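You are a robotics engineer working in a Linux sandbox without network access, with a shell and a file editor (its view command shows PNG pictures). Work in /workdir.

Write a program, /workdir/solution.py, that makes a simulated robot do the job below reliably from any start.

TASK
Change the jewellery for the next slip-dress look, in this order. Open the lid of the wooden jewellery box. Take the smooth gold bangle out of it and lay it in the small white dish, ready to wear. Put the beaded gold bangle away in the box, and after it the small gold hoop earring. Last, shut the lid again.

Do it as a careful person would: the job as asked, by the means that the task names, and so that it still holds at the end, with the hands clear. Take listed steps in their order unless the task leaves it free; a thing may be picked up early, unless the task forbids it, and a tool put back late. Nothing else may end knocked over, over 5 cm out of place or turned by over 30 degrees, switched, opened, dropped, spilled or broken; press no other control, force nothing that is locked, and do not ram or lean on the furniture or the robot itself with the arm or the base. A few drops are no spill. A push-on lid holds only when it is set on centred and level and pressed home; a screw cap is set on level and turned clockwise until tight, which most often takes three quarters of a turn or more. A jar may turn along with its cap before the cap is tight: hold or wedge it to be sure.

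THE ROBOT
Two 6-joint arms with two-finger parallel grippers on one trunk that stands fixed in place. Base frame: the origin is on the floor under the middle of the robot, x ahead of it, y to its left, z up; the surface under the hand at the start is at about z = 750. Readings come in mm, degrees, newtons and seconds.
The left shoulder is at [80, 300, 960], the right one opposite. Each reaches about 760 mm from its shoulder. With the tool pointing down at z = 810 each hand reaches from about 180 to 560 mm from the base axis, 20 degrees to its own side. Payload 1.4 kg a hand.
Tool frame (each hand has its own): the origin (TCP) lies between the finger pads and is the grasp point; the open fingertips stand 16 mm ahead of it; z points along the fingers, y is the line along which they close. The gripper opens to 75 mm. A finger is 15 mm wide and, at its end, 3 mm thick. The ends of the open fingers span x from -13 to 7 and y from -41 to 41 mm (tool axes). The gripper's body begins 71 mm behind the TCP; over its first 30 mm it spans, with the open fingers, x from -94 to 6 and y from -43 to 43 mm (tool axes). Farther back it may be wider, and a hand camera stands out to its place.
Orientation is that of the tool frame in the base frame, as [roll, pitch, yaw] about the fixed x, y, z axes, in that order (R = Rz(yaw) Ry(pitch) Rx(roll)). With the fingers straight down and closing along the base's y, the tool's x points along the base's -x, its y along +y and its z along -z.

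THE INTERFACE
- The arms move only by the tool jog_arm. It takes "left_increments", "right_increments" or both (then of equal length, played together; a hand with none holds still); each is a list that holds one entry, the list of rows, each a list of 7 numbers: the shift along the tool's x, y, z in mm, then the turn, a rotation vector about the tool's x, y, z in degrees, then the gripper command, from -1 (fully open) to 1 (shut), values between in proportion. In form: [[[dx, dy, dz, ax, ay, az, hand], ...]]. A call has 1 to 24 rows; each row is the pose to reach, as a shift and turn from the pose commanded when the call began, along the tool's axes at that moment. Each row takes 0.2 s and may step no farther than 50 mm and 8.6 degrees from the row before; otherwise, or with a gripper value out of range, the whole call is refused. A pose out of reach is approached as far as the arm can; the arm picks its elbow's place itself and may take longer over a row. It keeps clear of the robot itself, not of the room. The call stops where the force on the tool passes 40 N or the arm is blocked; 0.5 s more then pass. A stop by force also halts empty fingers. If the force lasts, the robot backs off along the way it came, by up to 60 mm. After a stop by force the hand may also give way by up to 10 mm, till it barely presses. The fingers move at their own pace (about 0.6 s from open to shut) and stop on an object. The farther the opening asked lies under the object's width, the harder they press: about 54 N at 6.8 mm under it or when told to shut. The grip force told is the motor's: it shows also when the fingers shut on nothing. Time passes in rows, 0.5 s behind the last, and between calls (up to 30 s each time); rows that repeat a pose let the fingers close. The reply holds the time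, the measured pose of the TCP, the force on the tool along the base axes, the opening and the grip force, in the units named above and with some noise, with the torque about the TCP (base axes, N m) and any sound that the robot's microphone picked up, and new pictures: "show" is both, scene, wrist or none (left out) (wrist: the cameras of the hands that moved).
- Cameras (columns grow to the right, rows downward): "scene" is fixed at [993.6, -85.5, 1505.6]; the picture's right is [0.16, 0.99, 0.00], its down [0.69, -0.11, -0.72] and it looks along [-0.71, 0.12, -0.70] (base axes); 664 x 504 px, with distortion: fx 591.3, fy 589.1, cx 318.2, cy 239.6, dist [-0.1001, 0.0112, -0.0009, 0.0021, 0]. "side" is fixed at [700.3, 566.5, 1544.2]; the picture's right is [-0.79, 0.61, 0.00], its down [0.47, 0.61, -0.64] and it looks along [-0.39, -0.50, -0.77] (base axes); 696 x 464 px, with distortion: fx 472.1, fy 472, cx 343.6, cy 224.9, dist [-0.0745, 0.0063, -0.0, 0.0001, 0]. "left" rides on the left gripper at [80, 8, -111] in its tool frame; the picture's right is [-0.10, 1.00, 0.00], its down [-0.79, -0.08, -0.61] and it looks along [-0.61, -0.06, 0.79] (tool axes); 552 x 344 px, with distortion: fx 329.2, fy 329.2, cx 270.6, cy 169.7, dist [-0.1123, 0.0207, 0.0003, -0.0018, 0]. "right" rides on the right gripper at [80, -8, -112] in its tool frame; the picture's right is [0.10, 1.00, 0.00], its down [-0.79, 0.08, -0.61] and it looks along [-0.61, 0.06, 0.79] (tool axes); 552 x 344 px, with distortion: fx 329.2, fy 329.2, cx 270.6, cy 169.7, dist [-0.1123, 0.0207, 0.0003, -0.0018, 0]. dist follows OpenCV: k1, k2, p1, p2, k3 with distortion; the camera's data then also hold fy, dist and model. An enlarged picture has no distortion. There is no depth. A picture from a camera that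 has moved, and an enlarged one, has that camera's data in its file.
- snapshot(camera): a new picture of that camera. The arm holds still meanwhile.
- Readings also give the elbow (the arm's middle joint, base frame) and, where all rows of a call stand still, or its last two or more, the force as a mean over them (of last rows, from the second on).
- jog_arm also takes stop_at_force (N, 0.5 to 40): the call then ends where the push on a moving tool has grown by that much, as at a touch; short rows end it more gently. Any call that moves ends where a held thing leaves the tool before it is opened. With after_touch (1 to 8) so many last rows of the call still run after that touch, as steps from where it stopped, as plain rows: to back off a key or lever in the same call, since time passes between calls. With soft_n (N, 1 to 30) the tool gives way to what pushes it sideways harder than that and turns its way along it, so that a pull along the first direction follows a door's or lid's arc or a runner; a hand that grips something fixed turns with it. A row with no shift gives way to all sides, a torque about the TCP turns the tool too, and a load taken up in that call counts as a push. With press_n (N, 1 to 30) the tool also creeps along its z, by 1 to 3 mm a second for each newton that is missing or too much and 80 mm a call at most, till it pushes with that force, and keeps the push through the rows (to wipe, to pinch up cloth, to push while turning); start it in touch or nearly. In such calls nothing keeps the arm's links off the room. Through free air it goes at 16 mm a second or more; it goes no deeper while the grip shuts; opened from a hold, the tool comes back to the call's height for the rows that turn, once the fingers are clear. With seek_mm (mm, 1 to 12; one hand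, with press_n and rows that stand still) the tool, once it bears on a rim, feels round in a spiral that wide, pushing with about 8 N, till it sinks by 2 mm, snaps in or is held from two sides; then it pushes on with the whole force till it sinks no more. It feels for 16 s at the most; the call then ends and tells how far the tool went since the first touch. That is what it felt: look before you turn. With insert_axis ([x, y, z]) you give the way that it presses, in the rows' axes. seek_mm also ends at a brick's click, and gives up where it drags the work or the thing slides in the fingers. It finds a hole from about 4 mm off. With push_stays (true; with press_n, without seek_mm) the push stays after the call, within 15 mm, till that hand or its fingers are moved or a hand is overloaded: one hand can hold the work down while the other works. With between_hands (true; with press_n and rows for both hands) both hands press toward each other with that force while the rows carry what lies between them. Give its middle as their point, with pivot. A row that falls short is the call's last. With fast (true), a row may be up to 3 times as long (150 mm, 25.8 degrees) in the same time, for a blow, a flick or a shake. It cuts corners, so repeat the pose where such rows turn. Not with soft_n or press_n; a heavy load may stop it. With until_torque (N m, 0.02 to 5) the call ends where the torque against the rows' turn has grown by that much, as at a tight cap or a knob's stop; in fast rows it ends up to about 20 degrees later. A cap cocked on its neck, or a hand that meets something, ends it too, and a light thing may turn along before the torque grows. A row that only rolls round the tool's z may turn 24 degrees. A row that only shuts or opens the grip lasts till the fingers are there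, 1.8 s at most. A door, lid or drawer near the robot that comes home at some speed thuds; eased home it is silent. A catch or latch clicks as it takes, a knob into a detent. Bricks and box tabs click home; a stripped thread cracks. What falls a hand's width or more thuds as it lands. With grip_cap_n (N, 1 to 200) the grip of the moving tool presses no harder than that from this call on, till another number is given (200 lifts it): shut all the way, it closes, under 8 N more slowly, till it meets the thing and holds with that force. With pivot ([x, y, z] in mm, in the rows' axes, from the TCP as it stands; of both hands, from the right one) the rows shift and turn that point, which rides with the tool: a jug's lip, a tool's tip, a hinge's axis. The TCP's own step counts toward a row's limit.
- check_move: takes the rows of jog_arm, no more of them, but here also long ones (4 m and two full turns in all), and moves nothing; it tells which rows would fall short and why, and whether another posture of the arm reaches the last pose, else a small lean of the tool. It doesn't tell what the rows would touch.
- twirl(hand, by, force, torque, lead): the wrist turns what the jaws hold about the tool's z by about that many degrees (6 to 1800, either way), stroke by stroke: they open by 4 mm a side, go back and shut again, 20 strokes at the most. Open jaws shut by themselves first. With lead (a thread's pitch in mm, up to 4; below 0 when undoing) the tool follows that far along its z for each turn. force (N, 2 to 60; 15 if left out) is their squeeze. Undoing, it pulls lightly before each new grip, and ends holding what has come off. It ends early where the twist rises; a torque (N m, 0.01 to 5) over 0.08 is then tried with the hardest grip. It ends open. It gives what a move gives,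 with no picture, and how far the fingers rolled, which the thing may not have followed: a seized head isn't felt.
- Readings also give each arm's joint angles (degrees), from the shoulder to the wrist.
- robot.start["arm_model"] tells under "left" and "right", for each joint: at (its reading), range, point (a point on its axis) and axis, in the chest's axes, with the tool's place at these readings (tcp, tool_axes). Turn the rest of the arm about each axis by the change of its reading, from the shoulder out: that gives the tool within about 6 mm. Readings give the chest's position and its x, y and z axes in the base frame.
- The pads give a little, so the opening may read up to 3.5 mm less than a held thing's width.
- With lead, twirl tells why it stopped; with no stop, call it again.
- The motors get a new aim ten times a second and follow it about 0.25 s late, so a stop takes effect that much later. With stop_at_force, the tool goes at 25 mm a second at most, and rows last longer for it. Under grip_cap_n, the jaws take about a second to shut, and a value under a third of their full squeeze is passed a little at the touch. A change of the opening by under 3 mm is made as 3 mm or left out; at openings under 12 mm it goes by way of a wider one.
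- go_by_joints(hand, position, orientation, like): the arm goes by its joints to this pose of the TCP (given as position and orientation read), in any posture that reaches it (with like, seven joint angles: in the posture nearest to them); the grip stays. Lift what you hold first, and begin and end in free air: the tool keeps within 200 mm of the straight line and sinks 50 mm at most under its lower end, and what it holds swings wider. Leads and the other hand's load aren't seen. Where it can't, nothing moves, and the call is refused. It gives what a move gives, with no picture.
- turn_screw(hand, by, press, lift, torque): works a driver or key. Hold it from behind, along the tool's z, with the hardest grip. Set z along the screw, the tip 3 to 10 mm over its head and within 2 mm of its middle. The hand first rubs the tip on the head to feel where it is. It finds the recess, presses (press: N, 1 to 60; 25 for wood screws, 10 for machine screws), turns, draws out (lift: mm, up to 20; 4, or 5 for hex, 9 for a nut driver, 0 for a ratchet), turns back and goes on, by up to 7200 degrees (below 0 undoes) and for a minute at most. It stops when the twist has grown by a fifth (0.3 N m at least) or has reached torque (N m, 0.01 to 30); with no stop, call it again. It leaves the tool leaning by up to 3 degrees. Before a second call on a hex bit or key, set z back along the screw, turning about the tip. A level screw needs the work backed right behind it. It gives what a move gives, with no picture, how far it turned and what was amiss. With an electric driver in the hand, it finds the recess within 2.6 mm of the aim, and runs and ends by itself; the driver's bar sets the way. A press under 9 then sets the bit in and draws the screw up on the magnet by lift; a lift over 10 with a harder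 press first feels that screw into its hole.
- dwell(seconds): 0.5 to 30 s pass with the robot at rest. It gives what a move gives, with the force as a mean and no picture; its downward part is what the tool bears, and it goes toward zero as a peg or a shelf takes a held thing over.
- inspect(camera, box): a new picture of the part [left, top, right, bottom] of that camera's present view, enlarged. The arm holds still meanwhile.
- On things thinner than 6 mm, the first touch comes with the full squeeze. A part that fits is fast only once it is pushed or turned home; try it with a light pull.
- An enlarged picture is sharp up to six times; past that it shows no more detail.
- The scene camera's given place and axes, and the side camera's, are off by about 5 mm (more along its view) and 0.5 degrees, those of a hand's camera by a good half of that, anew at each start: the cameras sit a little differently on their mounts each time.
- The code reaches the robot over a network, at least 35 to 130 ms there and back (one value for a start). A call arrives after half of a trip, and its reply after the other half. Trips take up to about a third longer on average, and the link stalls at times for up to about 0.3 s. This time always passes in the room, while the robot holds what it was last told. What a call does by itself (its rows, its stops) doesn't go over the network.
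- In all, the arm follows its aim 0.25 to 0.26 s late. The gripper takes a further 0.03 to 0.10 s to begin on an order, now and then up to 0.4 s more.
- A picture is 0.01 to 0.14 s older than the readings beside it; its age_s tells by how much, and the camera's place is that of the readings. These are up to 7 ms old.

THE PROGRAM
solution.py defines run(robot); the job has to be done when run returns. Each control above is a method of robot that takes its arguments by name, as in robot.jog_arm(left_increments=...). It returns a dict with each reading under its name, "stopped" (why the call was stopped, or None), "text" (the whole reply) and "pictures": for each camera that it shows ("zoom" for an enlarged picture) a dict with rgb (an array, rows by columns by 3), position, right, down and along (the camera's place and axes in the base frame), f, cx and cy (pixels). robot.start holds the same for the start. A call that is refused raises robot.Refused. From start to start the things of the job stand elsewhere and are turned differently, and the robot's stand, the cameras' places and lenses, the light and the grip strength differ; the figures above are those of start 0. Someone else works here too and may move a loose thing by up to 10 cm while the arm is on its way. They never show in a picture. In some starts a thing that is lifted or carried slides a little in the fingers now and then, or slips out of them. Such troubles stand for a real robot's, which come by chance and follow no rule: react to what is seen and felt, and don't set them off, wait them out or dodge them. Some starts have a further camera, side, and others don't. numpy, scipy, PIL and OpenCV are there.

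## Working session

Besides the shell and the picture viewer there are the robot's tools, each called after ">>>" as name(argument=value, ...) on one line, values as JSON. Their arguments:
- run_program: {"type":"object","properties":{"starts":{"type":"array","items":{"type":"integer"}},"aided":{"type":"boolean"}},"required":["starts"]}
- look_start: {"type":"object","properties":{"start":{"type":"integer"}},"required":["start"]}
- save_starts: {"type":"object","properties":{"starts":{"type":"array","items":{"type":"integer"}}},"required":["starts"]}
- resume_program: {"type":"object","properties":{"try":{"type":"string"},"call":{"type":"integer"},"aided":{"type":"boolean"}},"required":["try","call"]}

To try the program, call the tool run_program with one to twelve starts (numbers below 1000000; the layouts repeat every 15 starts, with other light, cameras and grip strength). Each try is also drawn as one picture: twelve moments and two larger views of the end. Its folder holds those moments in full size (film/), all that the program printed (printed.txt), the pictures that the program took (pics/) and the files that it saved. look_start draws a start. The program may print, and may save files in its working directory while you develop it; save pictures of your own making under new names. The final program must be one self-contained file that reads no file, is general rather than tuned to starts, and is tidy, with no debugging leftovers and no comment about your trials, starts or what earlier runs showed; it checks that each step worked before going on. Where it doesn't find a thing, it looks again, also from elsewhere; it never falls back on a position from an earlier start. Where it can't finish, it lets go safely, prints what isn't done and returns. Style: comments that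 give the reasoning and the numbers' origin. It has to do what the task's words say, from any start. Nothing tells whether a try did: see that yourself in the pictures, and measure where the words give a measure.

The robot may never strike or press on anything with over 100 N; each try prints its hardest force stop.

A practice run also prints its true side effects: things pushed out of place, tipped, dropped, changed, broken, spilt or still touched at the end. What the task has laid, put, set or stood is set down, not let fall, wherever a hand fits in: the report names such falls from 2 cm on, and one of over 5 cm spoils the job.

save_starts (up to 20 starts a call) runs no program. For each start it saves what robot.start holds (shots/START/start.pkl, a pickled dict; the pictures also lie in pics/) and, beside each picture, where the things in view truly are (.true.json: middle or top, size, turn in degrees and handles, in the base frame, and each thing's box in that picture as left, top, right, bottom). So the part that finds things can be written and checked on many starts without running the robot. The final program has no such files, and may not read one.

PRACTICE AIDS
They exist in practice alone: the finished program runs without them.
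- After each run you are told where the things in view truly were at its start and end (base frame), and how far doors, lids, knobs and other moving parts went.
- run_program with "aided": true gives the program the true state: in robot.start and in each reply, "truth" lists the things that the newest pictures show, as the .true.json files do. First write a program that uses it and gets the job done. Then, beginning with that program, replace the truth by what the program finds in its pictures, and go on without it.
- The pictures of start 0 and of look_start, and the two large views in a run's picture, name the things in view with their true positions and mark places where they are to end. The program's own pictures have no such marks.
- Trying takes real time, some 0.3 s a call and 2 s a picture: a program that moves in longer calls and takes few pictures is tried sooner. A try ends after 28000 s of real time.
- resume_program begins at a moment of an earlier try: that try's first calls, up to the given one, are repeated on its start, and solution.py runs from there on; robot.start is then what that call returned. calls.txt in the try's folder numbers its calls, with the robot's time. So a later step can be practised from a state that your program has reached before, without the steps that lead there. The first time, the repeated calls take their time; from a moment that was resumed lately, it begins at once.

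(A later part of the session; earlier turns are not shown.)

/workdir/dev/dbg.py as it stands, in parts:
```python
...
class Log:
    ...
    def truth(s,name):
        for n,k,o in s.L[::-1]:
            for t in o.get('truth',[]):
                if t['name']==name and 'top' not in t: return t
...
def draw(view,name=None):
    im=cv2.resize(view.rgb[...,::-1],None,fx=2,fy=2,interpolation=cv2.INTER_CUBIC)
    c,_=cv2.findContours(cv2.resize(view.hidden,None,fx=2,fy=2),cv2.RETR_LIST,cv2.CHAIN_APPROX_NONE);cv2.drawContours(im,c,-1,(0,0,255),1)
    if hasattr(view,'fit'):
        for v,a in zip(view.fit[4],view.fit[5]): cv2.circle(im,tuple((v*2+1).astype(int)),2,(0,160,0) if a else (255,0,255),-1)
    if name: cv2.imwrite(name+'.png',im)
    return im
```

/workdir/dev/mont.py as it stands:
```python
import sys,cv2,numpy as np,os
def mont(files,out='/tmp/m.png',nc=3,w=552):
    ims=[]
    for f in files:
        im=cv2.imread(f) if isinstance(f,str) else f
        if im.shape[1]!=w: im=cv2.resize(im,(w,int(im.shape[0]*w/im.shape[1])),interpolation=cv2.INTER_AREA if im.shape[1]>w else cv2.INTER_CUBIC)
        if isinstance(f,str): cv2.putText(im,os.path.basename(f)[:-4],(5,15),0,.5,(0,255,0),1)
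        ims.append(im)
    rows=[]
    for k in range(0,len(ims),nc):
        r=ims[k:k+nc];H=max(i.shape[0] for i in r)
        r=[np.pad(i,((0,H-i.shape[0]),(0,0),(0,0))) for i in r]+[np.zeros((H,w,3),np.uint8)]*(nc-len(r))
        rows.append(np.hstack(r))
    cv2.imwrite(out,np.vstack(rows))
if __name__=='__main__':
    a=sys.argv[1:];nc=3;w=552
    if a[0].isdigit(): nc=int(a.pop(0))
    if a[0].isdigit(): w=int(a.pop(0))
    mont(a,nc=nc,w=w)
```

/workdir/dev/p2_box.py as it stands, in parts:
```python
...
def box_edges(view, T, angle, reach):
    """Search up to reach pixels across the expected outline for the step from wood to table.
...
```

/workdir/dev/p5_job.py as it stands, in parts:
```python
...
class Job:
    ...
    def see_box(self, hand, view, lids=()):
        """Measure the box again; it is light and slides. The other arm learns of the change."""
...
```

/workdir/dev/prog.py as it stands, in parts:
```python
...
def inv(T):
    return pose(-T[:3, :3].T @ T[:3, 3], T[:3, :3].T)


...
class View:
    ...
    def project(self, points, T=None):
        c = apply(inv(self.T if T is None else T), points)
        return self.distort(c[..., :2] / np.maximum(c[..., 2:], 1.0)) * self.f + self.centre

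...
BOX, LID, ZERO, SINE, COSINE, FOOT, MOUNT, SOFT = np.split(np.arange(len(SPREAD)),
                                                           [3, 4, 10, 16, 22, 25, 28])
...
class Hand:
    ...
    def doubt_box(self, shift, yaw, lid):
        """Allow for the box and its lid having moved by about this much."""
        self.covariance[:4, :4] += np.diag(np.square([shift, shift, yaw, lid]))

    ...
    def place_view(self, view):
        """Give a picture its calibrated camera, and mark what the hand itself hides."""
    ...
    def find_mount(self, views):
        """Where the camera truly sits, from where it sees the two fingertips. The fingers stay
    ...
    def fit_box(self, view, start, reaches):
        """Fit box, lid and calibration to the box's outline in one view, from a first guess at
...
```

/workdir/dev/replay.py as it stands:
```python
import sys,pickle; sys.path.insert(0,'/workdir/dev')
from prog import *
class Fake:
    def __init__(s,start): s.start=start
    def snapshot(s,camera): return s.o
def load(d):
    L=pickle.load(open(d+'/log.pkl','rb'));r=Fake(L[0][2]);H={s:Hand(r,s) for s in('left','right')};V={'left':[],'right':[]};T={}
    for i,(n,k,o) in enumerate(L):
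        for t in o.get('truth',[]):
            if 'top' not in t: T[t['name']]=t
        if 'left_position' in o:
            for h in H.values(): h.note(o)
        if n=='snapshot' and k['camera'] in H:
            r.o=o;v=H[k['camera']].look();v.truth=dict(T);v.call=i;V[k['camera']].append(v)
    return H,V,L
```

>>> run_program(starts=[1,2,3,4,7,11], aided=true)

```text
start 1: the program ran to its end; ended at 229 s after 147 calls; force stops 0; side effects: none; picture: runs/014_start1/film.png
truly, at the start (base frame, mm): jewellery box lid middle [479.0, -60.0, 804.0], turned to -0.0 degrees (shut 0.0, open 105.0); trinket dish top [393.0, 125.0, 754.0], turned 92.0 degrees; beaded bangle middle [519.0, 329.0, 755.0], turned -58.0 degrees; hoop earring middle [446.0, -227.0, 752.0], turned 173.0 degrees; notebook cover middle [440.0, -423.0, 757.0], turned to 0.0 degrees (shut 178.0, open 0.0); trinket dish middle [393.0, 125.0, 759.0], turned 92.0 degrees; green pen middle [463.0, -514.0, 763.0], turned -1.0 degrees; jewellery box middle [480.0, -60.0, 775.0], turned 0.0 degrees; open notebook middle [440.0, -575.0, 755.0], turned 0.0 degrees; scented candle middle [718.0, 297.0, 806.0], turned -40.0 degrees; soft leather tie belt middle [757.0, -362.0, 768.0], its own corners [[744.0, -378.0, 779.0], [769.0, -347.0, 776.0], [762.0, -343.0, 754.0], [737.0, -373.0, 754.0]], 8% lying open; scented candle middle [762.0, 392.0, 806.0], turned 0.0 degrees; round tray middle [775.0, 338.0, 757.0], turned 0.0 degrees; spiral notepad middle [713.0, 84.0, 754.0], turned -55.0 degrees; scented candle middle [815.0, 318.0, 800.0], turned -75.0 degrees
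truly, at the end (base frame, mm): jewellery box lid middle [479.0, -59.0, 804.0], turned to -0.0 degrees (shut 0.0, open 105.0); plain bangle middle [389.0, 132.0, 759.0], turned -48.0 degrees; trinket dish top [394.0, 127.0, 754.0], turned 91.0 degrees; beaded bangle middle [480.0, -41.0, 761.0], turned -76.0 degrees; jewellery box top [480.0, -59.0, 756.0], turned 0.0 degrees; hoop earring middle [471.0, -103.0, 758.0], turned -167.0 degrees; notebook cover middle [440.0, -423.0, 757.0], turned to 0.0 degrees (shut 178.0, open 0.0); trinket dish middle [394.0, 127.0, 759.0], turned 91.0 degrees; ribbon marker middle [305.0, -496.0, 733.0]; green pen middle [463.0, -514.0, 763.0], turned -1.0 degrees; jewellery box middle [480.0, -59.0, 775.0], turned 0.0 degrees; open notebook middle [440.0, -575.0, 755.0], turned 0.0 degrees; scented candle middle [718.0, 297.0, 806.0], turned -40.0 degrees; soft leather tie belt middle [757.0, -362.0, 768.0], its own corners [[744.0, -378.0, 779.0], [769.0, -347.0, 776.0], [762.0, -343.0, 754.0], [737.0, -373.0, 754.0]], 8% lying open
truly, parts that move: jewellery box lid turns from 0 (shut) to 105 (open) degrees: -0 at the start, -0 to 105 on the way, -0 at the end; notebook cover turns from 178 (shut) to 0 (open) degrees: 0 at the start, 0 to 0 on the way, 0 at the end

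start 2: the program crashed; ended at 235 s after 150 calls; force stops 0; side effects: none; picture: runs/014_start2/film.png
truly, at the start (base frame, mm): jewellery box lid middle [429.0, -110.0, 804.0], turned to -0.0 degrees (shut 0.0, open 105.0); trinket dish top [329.0, 82.0, 754.0], turned -177.0 degrees; beaded bangle middle [343.0, 245.0, 755.0], turned 122.0 degrees; hoop earring middle [282.0, -322.0, 752.0], turned 89.0 degrees; notebook cover middle [390.0, -473.0, 757.0], turned to 0.0 degrees (shut 178.0, open 0.0); jewellery box middle [430.0, -110.0, 775.0], turned 0.0 degrees; trinket dish middle [329.0, 82.0, 759.0], turned -177.0 degrees; green pen middle [413.0, -564.0, 763.0], turned -1.0 degrees; scented candle middle [668.0, 247.0, 806.0], turned -40.0 degrees; ribbon marker middle [255.0, -546.0, 733.0]; scented candle middle [712.0, 342.0, 806.0], turned 0.0 degrees; open notebook middle [390.0, -625.0, 755.0], turned 0.0 degrees; soft leather tie belt middle [707.0, -412.0, 768.0], its own corners [[694.0, -428.0, 779.0], [719.0, -397.0, 776.0], [712.0, -393.0, 754.0], [687.0, -423.0, 754.0]], 8% lying open; round tray middle [725.0, 288.0, 757.0], turned 0.0 degrees; scented candle middle [765.0, 268.0, 800.0], turned -75.0 degrees; spiral notepad middle [663.0, 34.0, 754.0], turned -55.0 degrees
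truly, at the end (base frame, mm): jewellery box lid middle [510.0, -106.0, 858.0], turned to 105.0 degrees (shut 0.0, open 105.0); plain bangle middle [328.0, 90.0, 759.0], turned -59.0 degrees; trinket dish top [331.0, 86.0, 754.0], turned -177.0 degrees; beaded bangle middle [432.0, -87.0, 761.0], turned 110.0 degrees; jewellery box top [430.0, -107.0, 756.0], turned 1.0 degrees; hoop earring middle [413.0, -150.0, 758.0], turned 164.0 degrees; jewellery box middle [430.0, -107.0, 775.0], turned 1.0 degrees; trinket dish middle [331.0, 86.0, 759.0], turned -177.0 degrees; spiral notepad middle [663.0, 34.0, 754.0], turned -55.0 degrees; scented candle middle [668.0, 247.0, 806.0], turned -40.0 degrees; soft leather tie belt middle [707.0, -412.0, 768.0], its own corners [[694.0, -428.0, 779.0], [719.0, -397.0, 776.0], [712.0, -393.0, 754.0], [687.0, -423.0, 754.0]], 8% lying open; round tray middle [725.0, 288.0, 757.0], turned 0.0 degrees; notebook cover middle [390.0, -473.0, 757.0], turned to 0.0 degrees (shut 178.0, open 0.0)
truly, parts that move: jewellery box lid turns from 0 (shut) to 105 (open) degrees: -0 at the start, -0 to 105 on the way, 105 at the end; notebook cover turns from 178 (shut) to 0 (open) degrees: 0 at the start, 0 to 0 on the way, 0 at the end
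Traceback (most recent call last):
  File "solution.py", line 5, in run
    try: prog.run(robot)
         ~~~~~~~~^^^^^^^
  File "/workdir/dev/prog.py", line 1177, in run
    job.set_lid(0)
    ~~~~~~~~~~~^^^
  File "/workdir/dev/prog.py", line 944, in set_lid
    raise Trouble("the lid doesn't follow")
prog.Trouble: the lid doesn't follow

start 3: the program crashed; ended at 74 s after 49 calls; force stops 0; side effects: none; picture: runs/014_start3/film.png
truly, at the start (base frame, mm): jewellery box lid middle [479.0, -10.0, 804.0], turned to -0.0 degrees (shut 0.0, open 105.0); trinket dish top [439.0, 145.0, 754.0], turned 4.0 degrees; beaded bangle middle [410.0, 299.0, 755.0], turned 33.0 degrees; hoop earring middle [387.0, -201.0, 752.0], turned -95.0 degrees; notebook cover middle [440.0, -373.0, 757.0], turned to 0.0 degrees (shut 178.0, open 0.0); trinket dish middle [439.0, 145.0, 759.0], turned 4.0 degrees; green pen middle [463.0, -464.0, 763.0], turned -1.0 degrees; ribbon marker middle [305.0, -446.0, 733.0]; open notebook middle [440.0, -525.0, 755.0], turned 0.0 degrees; jewellery box middle [480.0, -10.0, 775.0], turned 0.0 degrees; scented candle middle [718.0, 347.0, 806.0], turned -40.0 degrees; soft leather tie belt middle [757.0, -312.0, 768.0], its own corners [[744.0, -328.0, 779.0], [769.0, -297.0, 776.0], [762.0, -293.0, 754.0], [737.0, -323.0, 754.0]], 8% lying open; spiral notepad middle [713.0, 134.0, 754.0], turned -55.0 degrees; scented candle middle [762.0, 442.0, 806.0], turned 0.0 degrees; round tray middle [775.0, 388.0, 757.0], turned 0.0 degrees; scented candle middle [815.0, 368.0, 800.0], turned -75.0 degrees
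truly, at the end (base frame, mm): jewellery box lid middle [479.0, -10.0, 804.0], turned to -0.0 degrees (shut 0.0, open 105.0); trinket dish top [439.0, 145.0, 754.0], turned 4.0 degrees; beaded bangle middle [410.0, 299.0, 755.0], turned 33.0 degrees; hoop earring middle [387.0, -201.0, 752.0], turned -95.0 degrees; jewellery box middle [480.0, -10.0, 775.0], turned 0.0 degrees; trinket dish middle [439.0, 145.0, 759.0], turned 4.0 degrees; spiral notepad middle [713.0, 134.0, 754.0], turned -55.0 degrees; notebook cover middle [440.0, -373.0, 757.0], turned to 0.0 degrees (shut 178.0, open 0.0); scented candle middle [718.0, 347.0, 806.0], turned -40.0 degrees
truly, parts that move: jewellery box lid turns from 0 (shut) to 105 (open) degrees: -0 at the start, -0 to -0 on the way, -0 at the end; notebook cover turns from 178 (shut) to 0 (open) degrees: 0 at the start, 0 to 0 on the way, 0 at the end
Traceback (most recent call last):
  File "solution.py", line 5, in run
    try: prog.run(robot)
         ~~~~~~~~^^^^^^^
  File "/workdir/dev/prog.py", line 1174, in run
    job.set_lid(LID_OPEN)
    ~~~~~~~~~~~^^^^^^^^^^
  File "/workdir/dev/prog.py", line 944, in set_lid
    raise Trouble("the lid doesn't follow")
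prog.Trouble: the lid doesn't follow

start 4: the program crashed; ended at 75 s after 49 calls; force stops 0; side effects: none; picture: runs/014_start4/film.png
truly, at the start (base frame, mm): jewellery box lid middle [479.0, -60.0, 804.0], turned to -0.0 degrees (shut 0.0, open 105.0); trinket dish top [484.0, 102.0, 754.0], turned 93.0 degrees; beaded bangle middle [451.0, 235.0, 755.0], turned -16.0 degrees; hoop earring middle [375.0, -238.0, 752.0], turned -23.0 degrees; notebook cover middle [440.0, -423.0, 757.0], turned to 0.0 degrees (shut 178.0, open 0.0); green pen middle [463.0, -514.0, 763.0], turned -1.0 degrees; trinket dish middle [484.0, 102.0, 759.0], turned 93.0 degrees; ribbon marker middle [305.0, -496.0, 733.0]; jewellery box middle [480.0, -60.0, 775.0], turned 0.0 degrees; open notebook middle [440.0, -575.0, 755.0], turned 0.0 degrees; scented candle middle [718.0, 297.0, 806.0], turned -40.0 degrees; soft leather tie belt middle [757.0, -362.0, 768.0], its own corners [[744.0, -378.0, 779.0], [769.0, -347.0, 776.0], [762.0, -343.0, 754.0], [737.0, -373.0, 754.0]], 8% lying open; scented candle middle [762.0, 392.0, 806.0], turned 0.0 degrees; round tray middle [775.0, 338.0, 757.0], turned 0.0 degrees; spiral notepad middle [713.0, 84.0, 754.0], turned -55.0 degrees; scented candle middle [815.0, 318.0, 800.0], turned -75.0 degrees
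truly, at the end (base frame, mm): jewellery box lid middle [479.0, -60.0, 804.0], turned to -0.0 degrees (shut 0.0, open 105.0); trinket dish top [484.0, 102.0, 754.0], turned 93.0 degrees; beaded bangle middle [451.0, 235.0, 755.0], turned -16.0 degrees; hoop earring middle [375.0, -238.0, 752.0], turned -23.0 degrees; jewellery box middle [480.0, -60.0, 775.0], turned 0.0 degrees; trinket dish middle [484.0, 102.0, 759.0], turned 93.0 degrees; spiral notepad middle [713.0, 84.0, 754.0], turned -55.0 degrees; notebook cover middle [440.0, -423.0, 757.0], turned to 0.0 degrees (shut 178.0, open 0.0); scented candle middle [718.0, 297.0, 806.0], turned -40.0 degrees; scented candle middle [762.0, 392.0, 806.0], turned 0.0 degrees
truly, parts that move: jewellery box lid turns from 0 (shut) to 105 (open) degrees: -0 at the start, -0 to -0 on the way, -0 at the end; notebook cover turns from 178 (shut) to 0 (open) degrees: 0 at the start, 0 to 0 on the way, 0 at the end
Traceback (most recent call last):
  File "solution.py", line 5, in run
    try: prog.run(robot)
         ~~~~~~~~^^^^^^^
  File "/workdir/dev/prog.py", line 1174, in run
    job.set_lid(LID_OPEN)
    ~~~~~~~~~~~^^^^^^^^^^
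  File "/workdir/dev/prog.py", line 944, in set_lid
    raise Trouble("the lid doesn't follow")
prog.Trouble: the lid doesn't follow

start 7: the program crashed; ended at 224 s after 143 calls; force stops 0; side effects: none; picture: runs/014_start7/film.png
truly, at the start (base frame, mm): jewellery box lid middle [479.0, -60.0, 804.0], turned to -0.0 degrees (shut 0.0, open 105.0); trinket dish top [522.0, 150.0, 754.0], turned 154.0 degrees; beaded bangle middle [445.0, 343.0, 755.0], turned -54.0 degrees; hoop earring middle [589.0, -160.0, 752.0], turned 29.0 degrees; notebook cover middle [440.0, -423.0, 757.0], turned to 0.0 degrees (shut 178.0, open 0.0); trinket dish middle [522.0, 150.0, 759.0], turned 154.0 degrees; green pen middle [463.0, -514.0, 763.0], turned -1.0 degrees; ribbon marker middle [305.0, -496.0, 733.0]; jewellery box middle [480.0, -60.0, 775.0], turned 0.0 degrees; open notebook middle [440.0, -575.0, 755.0], turned 0.0 degrees; scented candle middle [718.0, 297.0, 806.0], turned -40.0 degrees; soft leather tie belt middle [757.0, -362.0, 768.0], its own corners [[744.0, -378.0, 779.0], [769.0, -347.0, 776.0], [762.0, -343.0, 754.0], [737.0, -373.0, 754.0]], 8% lying open; scented candle middle [762.0, 392.0, 806.0], turned 0.0 degrees; round tray middle [775.0, 338.0, 757.0], turned 0.0 degrees; spiral notepad middle [713.0, 84.0, 754.0], turned -55.0 degrees; scented candle middle [815.0, 318.0, 800.0], turned -75.0 degrees
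truly, at the end (base frame, mm): jewellery box lid middle [560.0, -56.0, 859.0], turned to 102.9 degrees (shut 0.0, open 105.0); plain bangle middle [515.0, 146.0, 759.0], turned 1.0 degrees; trinket dish top [520.0, 144.0, 754.0], turned 152.0 degrees; beaded bangle middle [522.0, 145.0, 767.0], turned -90.0 degrees; jewellery box top [483.0, -58.0, 756.0], turned 1.0 degrees; hoop earring middle [589.0, -160.0, 752.0], turned 29.0 degrees; notebook cover middle [440.0, -423.0, 757.0], turned to 0.0 degrees (shut 178.0, open 0.0); trinket dish middle [520.0, 144.0, 759.0], turned 152.0 degrees; jewellery box middle [483.0, -58.0, 775.0], turned 1.0 degrees; ribbon marker middle [305.0, -496.0, 733.0]; green pen middle [463.0, -514.0, 763.0], turned -1.0 degrees; open notebook middle [440.0, -575.0, 755.0], turned 0.0 degrees; spiral notepad middle [713.0, 84.0, 754.0], turned -55.0 degrees; scented candle middle [718.0, 297.0, 806.0], turned -40.0 degrees
truly, parts that move: jewellery box lid turns from 0 (shut) to 105 (open) degrees: -0 at the start, -0 to 102.9 on the way, 102.9 at the end; notebook cover turns from 178 (shut) to 0 (open) degrees: 0 at the start, 0 to 0 on the way, 0 at the end
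Traceback (most recent call last):
  File "solution.py", line 5, in run
    try: prog.run(robot)
         ~~~~~~~~^^^^^^^
  File "/workdir/dev/prog.py", line 1176, in run
    job.put(ring)
    ~~~~~~~^^^^^^
  File "/workdir/dev/prog.py", line 1151, in put
    hand, sight = self.find(ring, hand)
                  ~~~~~~~~~^^^^^^^^^^^^
  File "/workdir/dev/prog.py", line 1019, in find
    raise Trouble("the %s is nowhere to be seen" % (thing if thing is DISH else thing.name))
prog.Trouble: the smooth bangle is nowhere to be seen

start 11: the program crashed; ended at 223 s after 138 calls; force stops 0; side effects: none; picture: runs/014_start11/film.png
truly, at the start (base frame, mm): jewellery box lid middle [429.0, -10.0, 804.0], turned to -0.0 degrees (shut 0.0, open 105.0); trinket dish top [314.0, 191.0, 754.0], turned -8.0 degrees; beaded bangle middle [420.0, 398.0, 755.0], turned 91.0 degrees; hoop earring middle [496.0, -159.0, 752.0], turned 110.0 degrees; notebook cover middle [390.0, -373.0, 757.0], turned to 0.0 degrees (shut 178.0, open 0.0); trinket dish middle [314.0, 191.0, 759.0], turned -8.0 degrees; green pen middle [413.0, -464.0, 763.0], turned -1.0 degrees; open notebook middle [390.0, -525.0, 755.0], turned 0.0 degrees; ribbon marker middle [255.0, -446.0, 733.0]; scented candle middle [668.0, 347.0, 806.0], turned -40.0 degrees; jewellery box middle [430.0, -10.0, 775.0], turned 0.0 degrees; soft leather tie belt middle [707.0, -312.0, 768.0], its own corners [[694.0, -328.0, 779.0], [719.0, -297.0, 776.0], [712.0, -293.0, 754.0], [687.0, -323.0, 754.0]], 8% lying open; spiral notepad middle [663.0, 134.0, 754.0], turned -55.0 degrees; scented candle middle [712.0, 442.0, 806.0], turned 0.0 degrees; round tray middle [725.0, 388.0, 757.0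], turned 0.0 degrees; scented candle middle [765.0, 368.0, 800.0], turned -75.0 degrees
truly, at the end (base frame, mm): jewellery box lid middle [510.0, -8.0, 858.0], turned to 105.0 degrees (shut 0.0, open 105.0); plain bangle middle [303.0, 185.0, 760.0], turned 2.0 degrees; trinket dish top [311.0, 185.0, 754.0], turned -7.0 degrees; beaded bangle middle [432.0, 9.0, 761.0], turned 61.0 degrees; jewellery box top [431.0, -8.0, 756.0], turned 0.0 degrees; hoop earring middle [422.0, -49.0, 758.0], turned -175.0 degrees; trinket dish middle [311.0, 185.0, 759.0], turned -7.0 degrees; jewellery box middle [431.0, -8.0, 775.0], turned 0.0 degrees; spiral notepad middle [663.0, 134.0, 754.0], turned -55.0 degrees; scented candle middle [668.0, 347.0, 806.0], turned -40.0 degrees; soft leather tie belt middle [707.0, -312.0, 768.0], its own corners [[694.0, -328.0, 779.0], [719.0, -297.0, 776.0], [712.0, -293.0, 754.0], [687.0, -323.0, 754.0]], 8% lying open; scented candle middle [712.0, 442.0, 806.0], turned 0.0 degrees
truly, parts that move: jewellery box lid turns from 0 (shut) to 105 (open) degrees: -0 at the start, -0 to 105 on the way, 105 at the end; notebook cover turns from 178 (shut) to 0 (open) degrees: 0 at the start, 0 to 0 on the way, 0 at the end
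Traceback (most recent call last):
  File "solution.py", line 5, in run
    try: prog.run(robot)
         ~~~~~~~~^^^^^^^
  File "/workdir/dev/prog.py", line 1177, in run
    job.set_lid(0)
    ~~~~~~~~~~~^^^
  File "/workdir/dev/prog.py", line 944, in set_lid
    raise Trouble("the lid doesn't follow")
prog.Trouble: the lid doesn't follow
```

```bash
cd /workdir; for s in 3 4; do echo == $s; cut -c1-420 runs/014_start$s/log.txt; done; for s in 2 11; do echo == $s; grep -v "cal \|match" runs/014_start$s/log.txt | cut -c1-200| tail -22; done
```

```text
== 3
[13] cal left 6 [-0.4  0.8 -2.4] [478.8 -10.8  -0.    0.    0.   -1.   -0.9   1.3   2.1   0.6  -0.   -0.3  -0.1   0.2   0.1  -0.1   0.4   0.   -0.2  -0.    0.    0.3  -1.1   0.5  -0.3   0.    0.2   0.1  -0.1] [(0.8695652173913043, 144, 69), (0.9043478260869565, 171, 115), (0.8899082568807339, 150, 109), (0.9772727272727273, 123, 79), (0.891566265060241, 137, 83), (0.726027397260274, 135, 62)]
[26] cal right 6 [-7.   1.4  3.5] [479.8  -7.2   0.3   0.   -0.   -1.   -1.1   0.1  -0.6  -2.9  -0.2  -0.2  -0.   -0.   -0.1   0.    0.1   0.   -0.1  -0.   -0.    0.2  -0.3  -0.2  -0.2  -0.   -0.1  -0.   -0.1] [(0.8732394366197183, 140, 71), (0.9322033898305084, 158, 118), (0.9210526315789473, 142, 114), (1.0, 123, 77), (0.9146341463414634, 136, 82), (0.9838709677419355, 128, 62)]
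[29] pre False [0. 0. 0. 0.] (0.4, 136, 76)
[31] lid [480.6  -8.1   0.3   0.1] (0.864406779661017, 138, 59) -0.0
[34] pre False [0. 0. 0. 0.] (0.4444444444444444, 134, 71)
[36] lid [480.8  -8.    0.2   0.2] (0.8666666666666667, 141, 60) -0.0
[39] pre False [0. 0. 0. 0.] (0.3968253968253968, 133, 70)
[41] lid [480.8  -8.2   0.2  -0.1] (0.8666666666666667, 141, 60) -0.0
[44] pre False [0. 0. 0. 0.] (0.4603174603174603, 133, 70)
[46] lid [481.   -8.4   0.2   0.1] (0.8666666666666667, 141, 60) -0.0
[49] pre False [0. 0. 0. 0.] (0.42857142857142855, 134, 71)
== 4
[13] cal left 6 [6.1 1.  1. ] [471.5 -60.9   0.1   0.1  -0.   -1.   -1.5   2.6  -0.3  -1.9  -0.3  -0.2  -0.1   0.4  -0.1   0.    0.2  -0.1  -0.3  -0.1   0.3   0.3  -2.2   0.4  -0.1  -0.2   0.3   0.   -0.1] [(0.8026315789473685, 150, 74), (0.6417910447761194, 187, 120), (0.9322033898305084, 152, 118), (0.9230769230769231, 136, 84), (0.953125, 136, 72), (0.958904109589041, 136, 63)]
[26] cal right 5 [0.6 1.1 1.9] [477.6 -57.6  -0.4   0.   -0.   -1.4  -0.5   0.7   0.2   0.   -0.2   0.2   0.    0.1  -0.1   0.    0.1  -0.3  -0.1   0.   -0.2  -0.   -0.2   0.1  -0.1  -0.1  -0.   -0.    0. ] [(0.918918918918919, 148, 74), (0.8910891089108911, 153, 101), (0.8846153846153846, 163, 104), (0.9137931034482759, 138, 80), (0.9285714285714286, 152, 98), (0.5625, 142, 64)]
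[29] pre False [0. 0. 0. 0.] (0.4142857142857143, 133, 70)
[31] lid [479.1 -58.1  -0.2   0.2] (0.8709677419354839, 143, 62) -0.0
[34] pre False [0. 0. 0. 0.] (0.4925373134328358, 130, 67)
[36] lid [479.3 -58.   -0.1   0.1] (0.8888888888888888, 144, 63) -0.0
[39] pre False [0. 0. 0. 0.] (0.36363636363636365, 129, 66)
[41] lid [479.6 -58.4  -0.1   0.3] (0.8709677419354839, 143, 62) -0.0
[44] pre False [0. 0. 0. 0.] (0.44776119402985076, 130, 67)
[46] lid [479.7 -58.   -0.    0.2] (0.8709677419354839, 143, 62) -0.0
[49] pre False [0. 0. 0. 0.] (0.4090909090909091, 129, 66)
== 2
[95]   released ([431.0, -91.0, 761.0], 113.0, 0)
[98]    box True [ 439.5 -113.     0.2  105.7] (0.941747572815534, 115, 12)
[102] plan earring [('12.7', 15, -81, -1), ('13.2', 15, 39, 1), ('12.3', 20, -81, -1), ('15.6', 20, 54, 1)]
[105]   hover [1.2 0.  0. ] 0.70 0.94
[109]   down [ 1.  -0.1 -0.1] [ 0.3 -0.3  1.5  0.   0.2 -0.1] ([282.0, -322.0, 752.0], 89.0, 0)
[110]   width 4.6 [ 2.4  0.   1.4  0.  -0.3  0. ] ([284.0, -322.0, 753.0], 89.0, 1)
[111]   lifted 4.2 (array([  6.9, -11.1,  18.8]), 81.0, 17)
[113]   box True [ 426.3 -105.7    1.1  105.9] (0.9915966386554622, 147, 28)
[113]   carried 4.2 (array([  3.8, -16.3,  22.1]), 167.0, 24)
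[119]   placed [-0.8  0.3  2.9  0.   0.3  0.1] 3.4 (array([  2.8, -15.2,  13.8]), 163.0, 17) ([415.0, -149.0, 762.0], 163.0, 17)
[122]   released ([413.0, -150.0, 758.0], 164.0, 0)
[125]    box True [ 426.4 -107.6    0.9  105.6] (0.811965811965812, 129, 12)
[127] lid [ 427.3 -105.4    1.   104.9] (0.9285714285714286, 114, 16) 105.0
[130] pre False [0. 0. 0. 0.] [0]
[132] lid [ 427.5 -106.4    0.8  105.4] (0.8317757009345794, 152, 45) 105.0
[135] pre False [0. 0. 0. 0.] [0]
[137] lid [ 426.6 -105.     1.   105.4] (0.8598130841121495, 148, 41) 105.0
[140] pre False [0. 0. 0. 0.] [0]
[142] lid [ 426.5 -105.8    1.1  105.5] (0.8504672897196262, 152, 45) 105.0
[145] pre False [0. 0. 0. 0.] [0]
[147] lid [ 427.3 -106.3    0.9  105.6] (0.8785046728971962, 153, 46) 105.0
[150] pre False [0. 0. 0. 0.] [0]
== 11
[86]   released ([432.0, 9.0, 761.0], 61.0, 0)
[89]    box True [452.1 -11.3   0.4 105.4] (0.9354838709677419, 93, 0)
[93] plan earring [('22.3', 15, -56, -1), ('10.5', 15, 19, 1), ('inf', 20, None, -1), ('12.1', 20, 19, 1), ('inf', 25, None, -1), ('14.9', 25, 19, 1)]
[96]   hover [ 1.8 -2.4  0. ] 0.66 0.92
[99]   down [ 0.5 -2.6  1.6] [-1.5  0.  -2.  -0.2  0.5  0. ] ([496.0, -159.0, 752.0], 110.0, 0)
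[100]   width 3.6 [ 0.7  0.  -1.8 -0.1 -0.1  0.1] ([498.0, -162.0, 752.0], 110.0, 0)
[101]   lifted 3.4 (array([-1.8, 10. , 17.5]), 109.0, 2)
[103]   box True [425.6  -2.2   0.6 105.3] (0.967741935483871, 120, 62)
[103]   carried 3.4 (array([ 5.1, 10.2, 15.9]), -175.0, 1)
[107]   placed [ 0.2 -0.1  0.4 -0.1  0.   0. ] 3.4 (array([ 4.9, 10.5, 13.6]), -175.0, 1) ([422.0, -49.0, 759.0], -175.0, 1)
[110]   released ([422.0, -49.0, 758.0], -175.0, 0)
[113]    box True [426.4  -4.8   0.4 105.3] (0.9772727272727273, 88, 0)
[115] lid [427.2  -4.4   0.4 106.2] (1.0, 107, 13) 105.0
[118] pre False [0. 0. 0. 0.] [0]
[120] lid [426.7  -3.3   0.6 106.2] (0.9904761904761905, 135, 30) 105.0
[123] pre False [0. 0. 0. 0.] [0]
[125] lid [426.2  -2.7   0.7 106.3] (0.967741935483871, 137, 31) 105.0
[128] pre False [0. 0. 0. 0.] [0]
[130] lid [426.2  -2.4   0.7 106.3] (1.0, 139, 33) 105.0
[133] pre False [0. 0. 0. 0.] [0]
[135] lid [427.   -3.6   0.5 106.2] (0.9705882352941176, 140, 34) 105.0
[138] pre False [0. 0. 0. 0.] [0]
```

```bash
cd /workdir; grep -v "cal " runs/014_start7/log.txt | cut -c1-200 | head -70
```

```text
[29] pre True [-0.3  1.5 -0.   0.5] (0.6376811594202898, 132, 69)
[31] tab 29.8
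[33] swung 29.8 [ 4.2  0.7  3.4  0.5 -1.1 -0.4]
[38] lid [487.7 -55.7   2.1 104.2] (1.0, 98, 9) 102.7
[40]    match d [678.    9.2 767. ] 0.09 1.00 75
[40]    match d [517.2 145.6 767. ] 0.84 1.00 165
[42]    match d [511.8 137.8 767. ] 0.84 1.00 150
[44]    box True [470.8 -70.4  -0.1 103.7] (0.9642857142857143, 130, 28)
[44]    match smooth bangle [470.8 -70.5 759. ] 0.61 1.00 80.0
[44] plan smooth bangle [('14.6', 15, 33, -1), ('inf', 15, None, 1), ('10.5', 20, 3, -1), ('inf', 20, None, 1), ('10.5', 25, 3, -1), ('10.4', 25, -12, 1)]
[47]   hover [-1.8  0.6  0. ] 0.71 0.64
[52]   down [-0.8  0.5 -0.7] [-0.4  0.8  1.3 -0.   0.1  0.1] ([483.0, -58.0, 759.0], 1.0, 0)
[53]   width 4.8 [ 1.1 -0.2  2.3 -0.3 -0.6  0.1] ([479.0, -61.0, 762.0], 10.0, 6)
[54]   lifted 4.8 (array([-3.9, 42.4, 16.2]), 11.0, 6)
[56]    match d [511.8 138.4 767. ] 0.87 0.58 150
[56]   carried 4.8 (array([ 3.3, 41.3, 13.8]), 3.0, 7)
[63]   placed [ 0.6 -0.4 -0.4  0.1 -0.1 -0. ] 4.8 (array([ 2.9, 44.1, 13.7]), 3.0, 6) ([515.0, 150.0, 763.0], 3.0, 6)
[66]   released ([514.0, 148.0, 759.0], 4.0, 4)
[69]    match smooth bangle [506.4 138.4 760. ] 0.20 1.00 20.0
[71]    match smooth bangle [552.2 -38.6 753. ] 0.11 0.69 30.0
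[71]    match smooth bangle [439.4 338.6 753. ] 0.71 1.00 290.0
[73]    match smooth bangle [439.4 334.6 753. ] 0.61 1.00 50.0
[73] plan smooth bangle [('5.9', 15, 5, -1), ('5.9', 15, 5, 1), ('6.5', 20, 5, -1), ('6.5', 20, 5, 1)]
[76]   hover [ 1.8 -1.2  0. ] 0.35 0.83
[80]   down [ 0.  -0.7  1.6] [ 0.7  0.4 -0.8 -0.  -0.1  0.1] ([514.0, 148.0, 759.0], 4.0, 4)
[81]   width 11.2 [ 0.9  2.  -1.2  0.3 -0.2  0.2] ([514.0, 148.0, 759.0], 4.0, 4)
[86]    match smooth bangle [438.8 336.6 753. ] 0.54 1.00 270.0
[86] plan smooth bangle [('8.1', 15, -39, -1), ('5.9', 15, 6, 1), ('8.8', 20, -39, -1), ('6.5', 20, 6, 1)]
[89]   hover [4.2 1.2 0. ] 0.28 0.86
[93]   down [0.4 0.1 3.5] [ 0.9  0.5 -1.8 -0.1 -0.3  0.1] ([514.0, 148.0, 759.0], 4.0, 4)
[94]   width 9.6 [ 0.5  1.6 -2.7  0.3 -0.3  0.2] ([514.0, 148.0, 759.0], 4.0, 4)
[95]   lifted 9.6 (array([ -41.9, -162.7,   61.2]), 4.0, 4)
[97]    match d [423.6  76.6 767. ] 0.35 0.56 30
[99]    match d [508.8 136.  767. ] 0.89 0.53 150
[99]   carried 9.6 (array([-43.8,   5.3, 136.3]), 4.0, 4)
[106]   placed [ 0.9 -0.1  2.3 -0.   0.   0. ] 9.6 (array([ 3.5, 44.8, 20.1]), 4.0, 2) ([514.0, 148.0, 759.0], 4.0, 2)
[109]   released ([515.0, 146.0, 759.0], 1.0, 4)
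[112]    match smooth bangle [517.4 134.  760. ] 0.24 1.00 60.0
[114]    match smooth bangle [550.4 -38.6 753. ] 0.10 0.67 30.0
[114]    match smooth bangle [513.  138.4 760. ] 0.53 1.00 300.0
[116]    match smooth bangle [515.  131.6 760. ] 0.27 1.00 120.0
[117]    match smooth bangle [ 591.  -175.8  753. ] 0.03 1.00 180.0
[117]    match smooth bangle [507.6 150.  760. ] 0.35 0.67 30.0
[119]    match smooth bangle [514.8 135.8 760. ] 0.24 1.00 100.0
[121]    box True [470.8 -70.8  -0.2 103.1] (0.9907407407407407, 138, 30)
[121]    match smooth bangle [ 502.4 -203.4  753. ] -0.01 0.25 330.0
[123]    match smooth bangle [518. 133. 760.] 0.24 1.00 190.0
[125]    match smooth bangle [517.  134.2 760. ] 0.16 1.00 50.0
[127]    match smooth bangle [204.  461.2 753. ] 0.34 0.19 0.0
[129]    match smooth bangle [512.  131.6 760. ] 0.26 1.00 170.0
[132]    match smooth bangle [ 601.4 -171.2  753. ] 0.13 0.25 130.0
[134]    match smooth bangle [ 628.6 -191.4  753. ] 0.03 0.81 190.0
[136]    match smooth bangle [ 397.4 -466.   753. ] 0.06 0.39 210.0
[138]    match smooth bangle [ 626.2 -188.6  753. ] 0.35 0.17 130.0
[141]    match smooth bangle [520.  132.4 760. ] 0.26 1.00 240.0
[143]    match smooth bangle [517.8 134.6 760. ] 0.21 0.86 240.0
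```

```bash
cd /workdir; cat > /tmp/a.py <<'F'
import sys; sys.path.insert(0,'/workdir/dev')
import pickle,cv2,numpy as np
from mont import mont
ims=[]
for s,c in [(3,29),(4,29),(2,130),(11,118),(7,69),(7,116)]:
    L=pickle.load(open(f'runs/014_start{s}/log.pkl','rb'))
    for n,k,o in L[c:c+1]:
        im=list(o['pictures'].values())[0]['rgb'][...,::-1].copy(); cv2.putText(im,f'{s} {c}',(5,15),0,.5,(0,255,0),1); ims.append(im)
mont(ims,nc=2,w=760)
F
python /tmp/a.py
```

```text
(no output)
```

View /tmp/m.png

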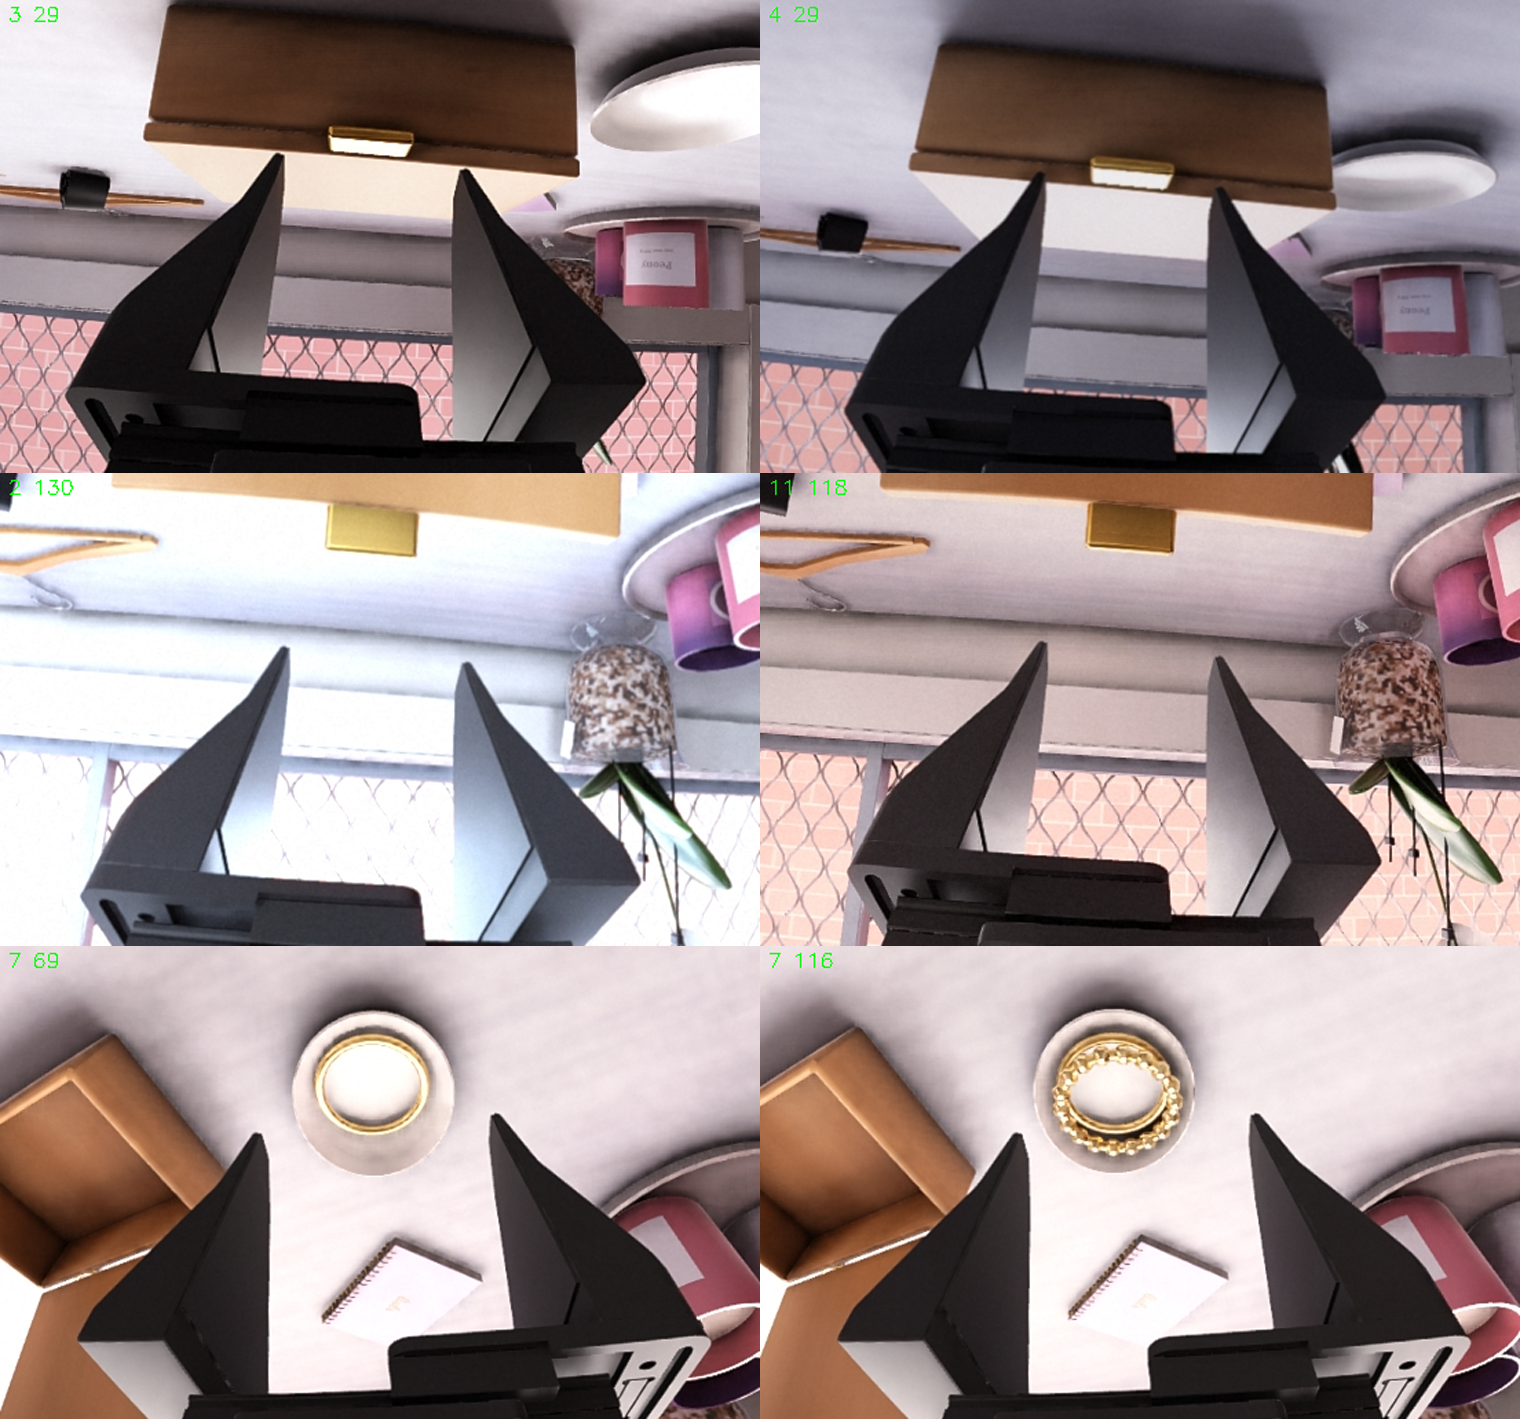

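```bash
cd /workdir; cat > /tmp/a.py <<'F'
import sys; sys.path.insert(0,'/workdir/dev')
from replay import *
import dbg
from mont import mont
ims=[]
for s,c in [(3,29),(4,29),(2,130),(11,118)]:
    H,V,L=load(f'runs/014_start{s}')
    side=L[c][1]['camera'];h=H[side];vs=V[side]
    h.state[BOX]=vs[0].truth['jewellery box']['centre'][:2]+[0]
    h.find_mount(vs[:6])
    for v in vs[:6]: h.see_box(h.place_view(v))
    v=[v for v in vs if v.call==c][0]
    if c>100:
        h.state[LID]=105
        for w in vs:
            if c-5<w.call<c: h.doubt_box(2,1,2);h.see_box(h.place_view(w))
    h.place_view(v)
    pts,sw,pix,nor,found=box_edges(v,inv(h.box)@v.T,h.lid,9)
    exp=v.project(pts,inv(h.box)@v.T)
    h.doubt_box(2,1,2)
    r=h.fit_box(v,h.state[:4],(9,6,4,3,3))
    print(s,side,h.state[:4],len(pts),found.sum(),r[0],r[1] is not None and r[1][:4])
    im=dbg.draw(v)
    for p in exp: cv2.circle(im,tuple((p*2+1).astype(int)),2,(255,0,0),-1)
    ims.append(im[:360])
mont(ims,nc=1,w=1104)
F
python /tmp/a.py
```

```text
3 right [481.1  -6.9   0.3   0. ] 135 101 0.39344262295081966 [482.   -6.2   0.1   0.5]
4 right [477.2 -57.6  -0.4   0. ] 135 100 0.44285714285714284 [475.6 -57.6  -1.1   0.9]
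2 right [ 427.1 -104.7    1.   104.7] 56 47 0.8148148148148148 [ 427.5 -105.     0.7  105.5]
11 right [428.1  -5.1   0.1 105.4] 56 27 0.0 False
```

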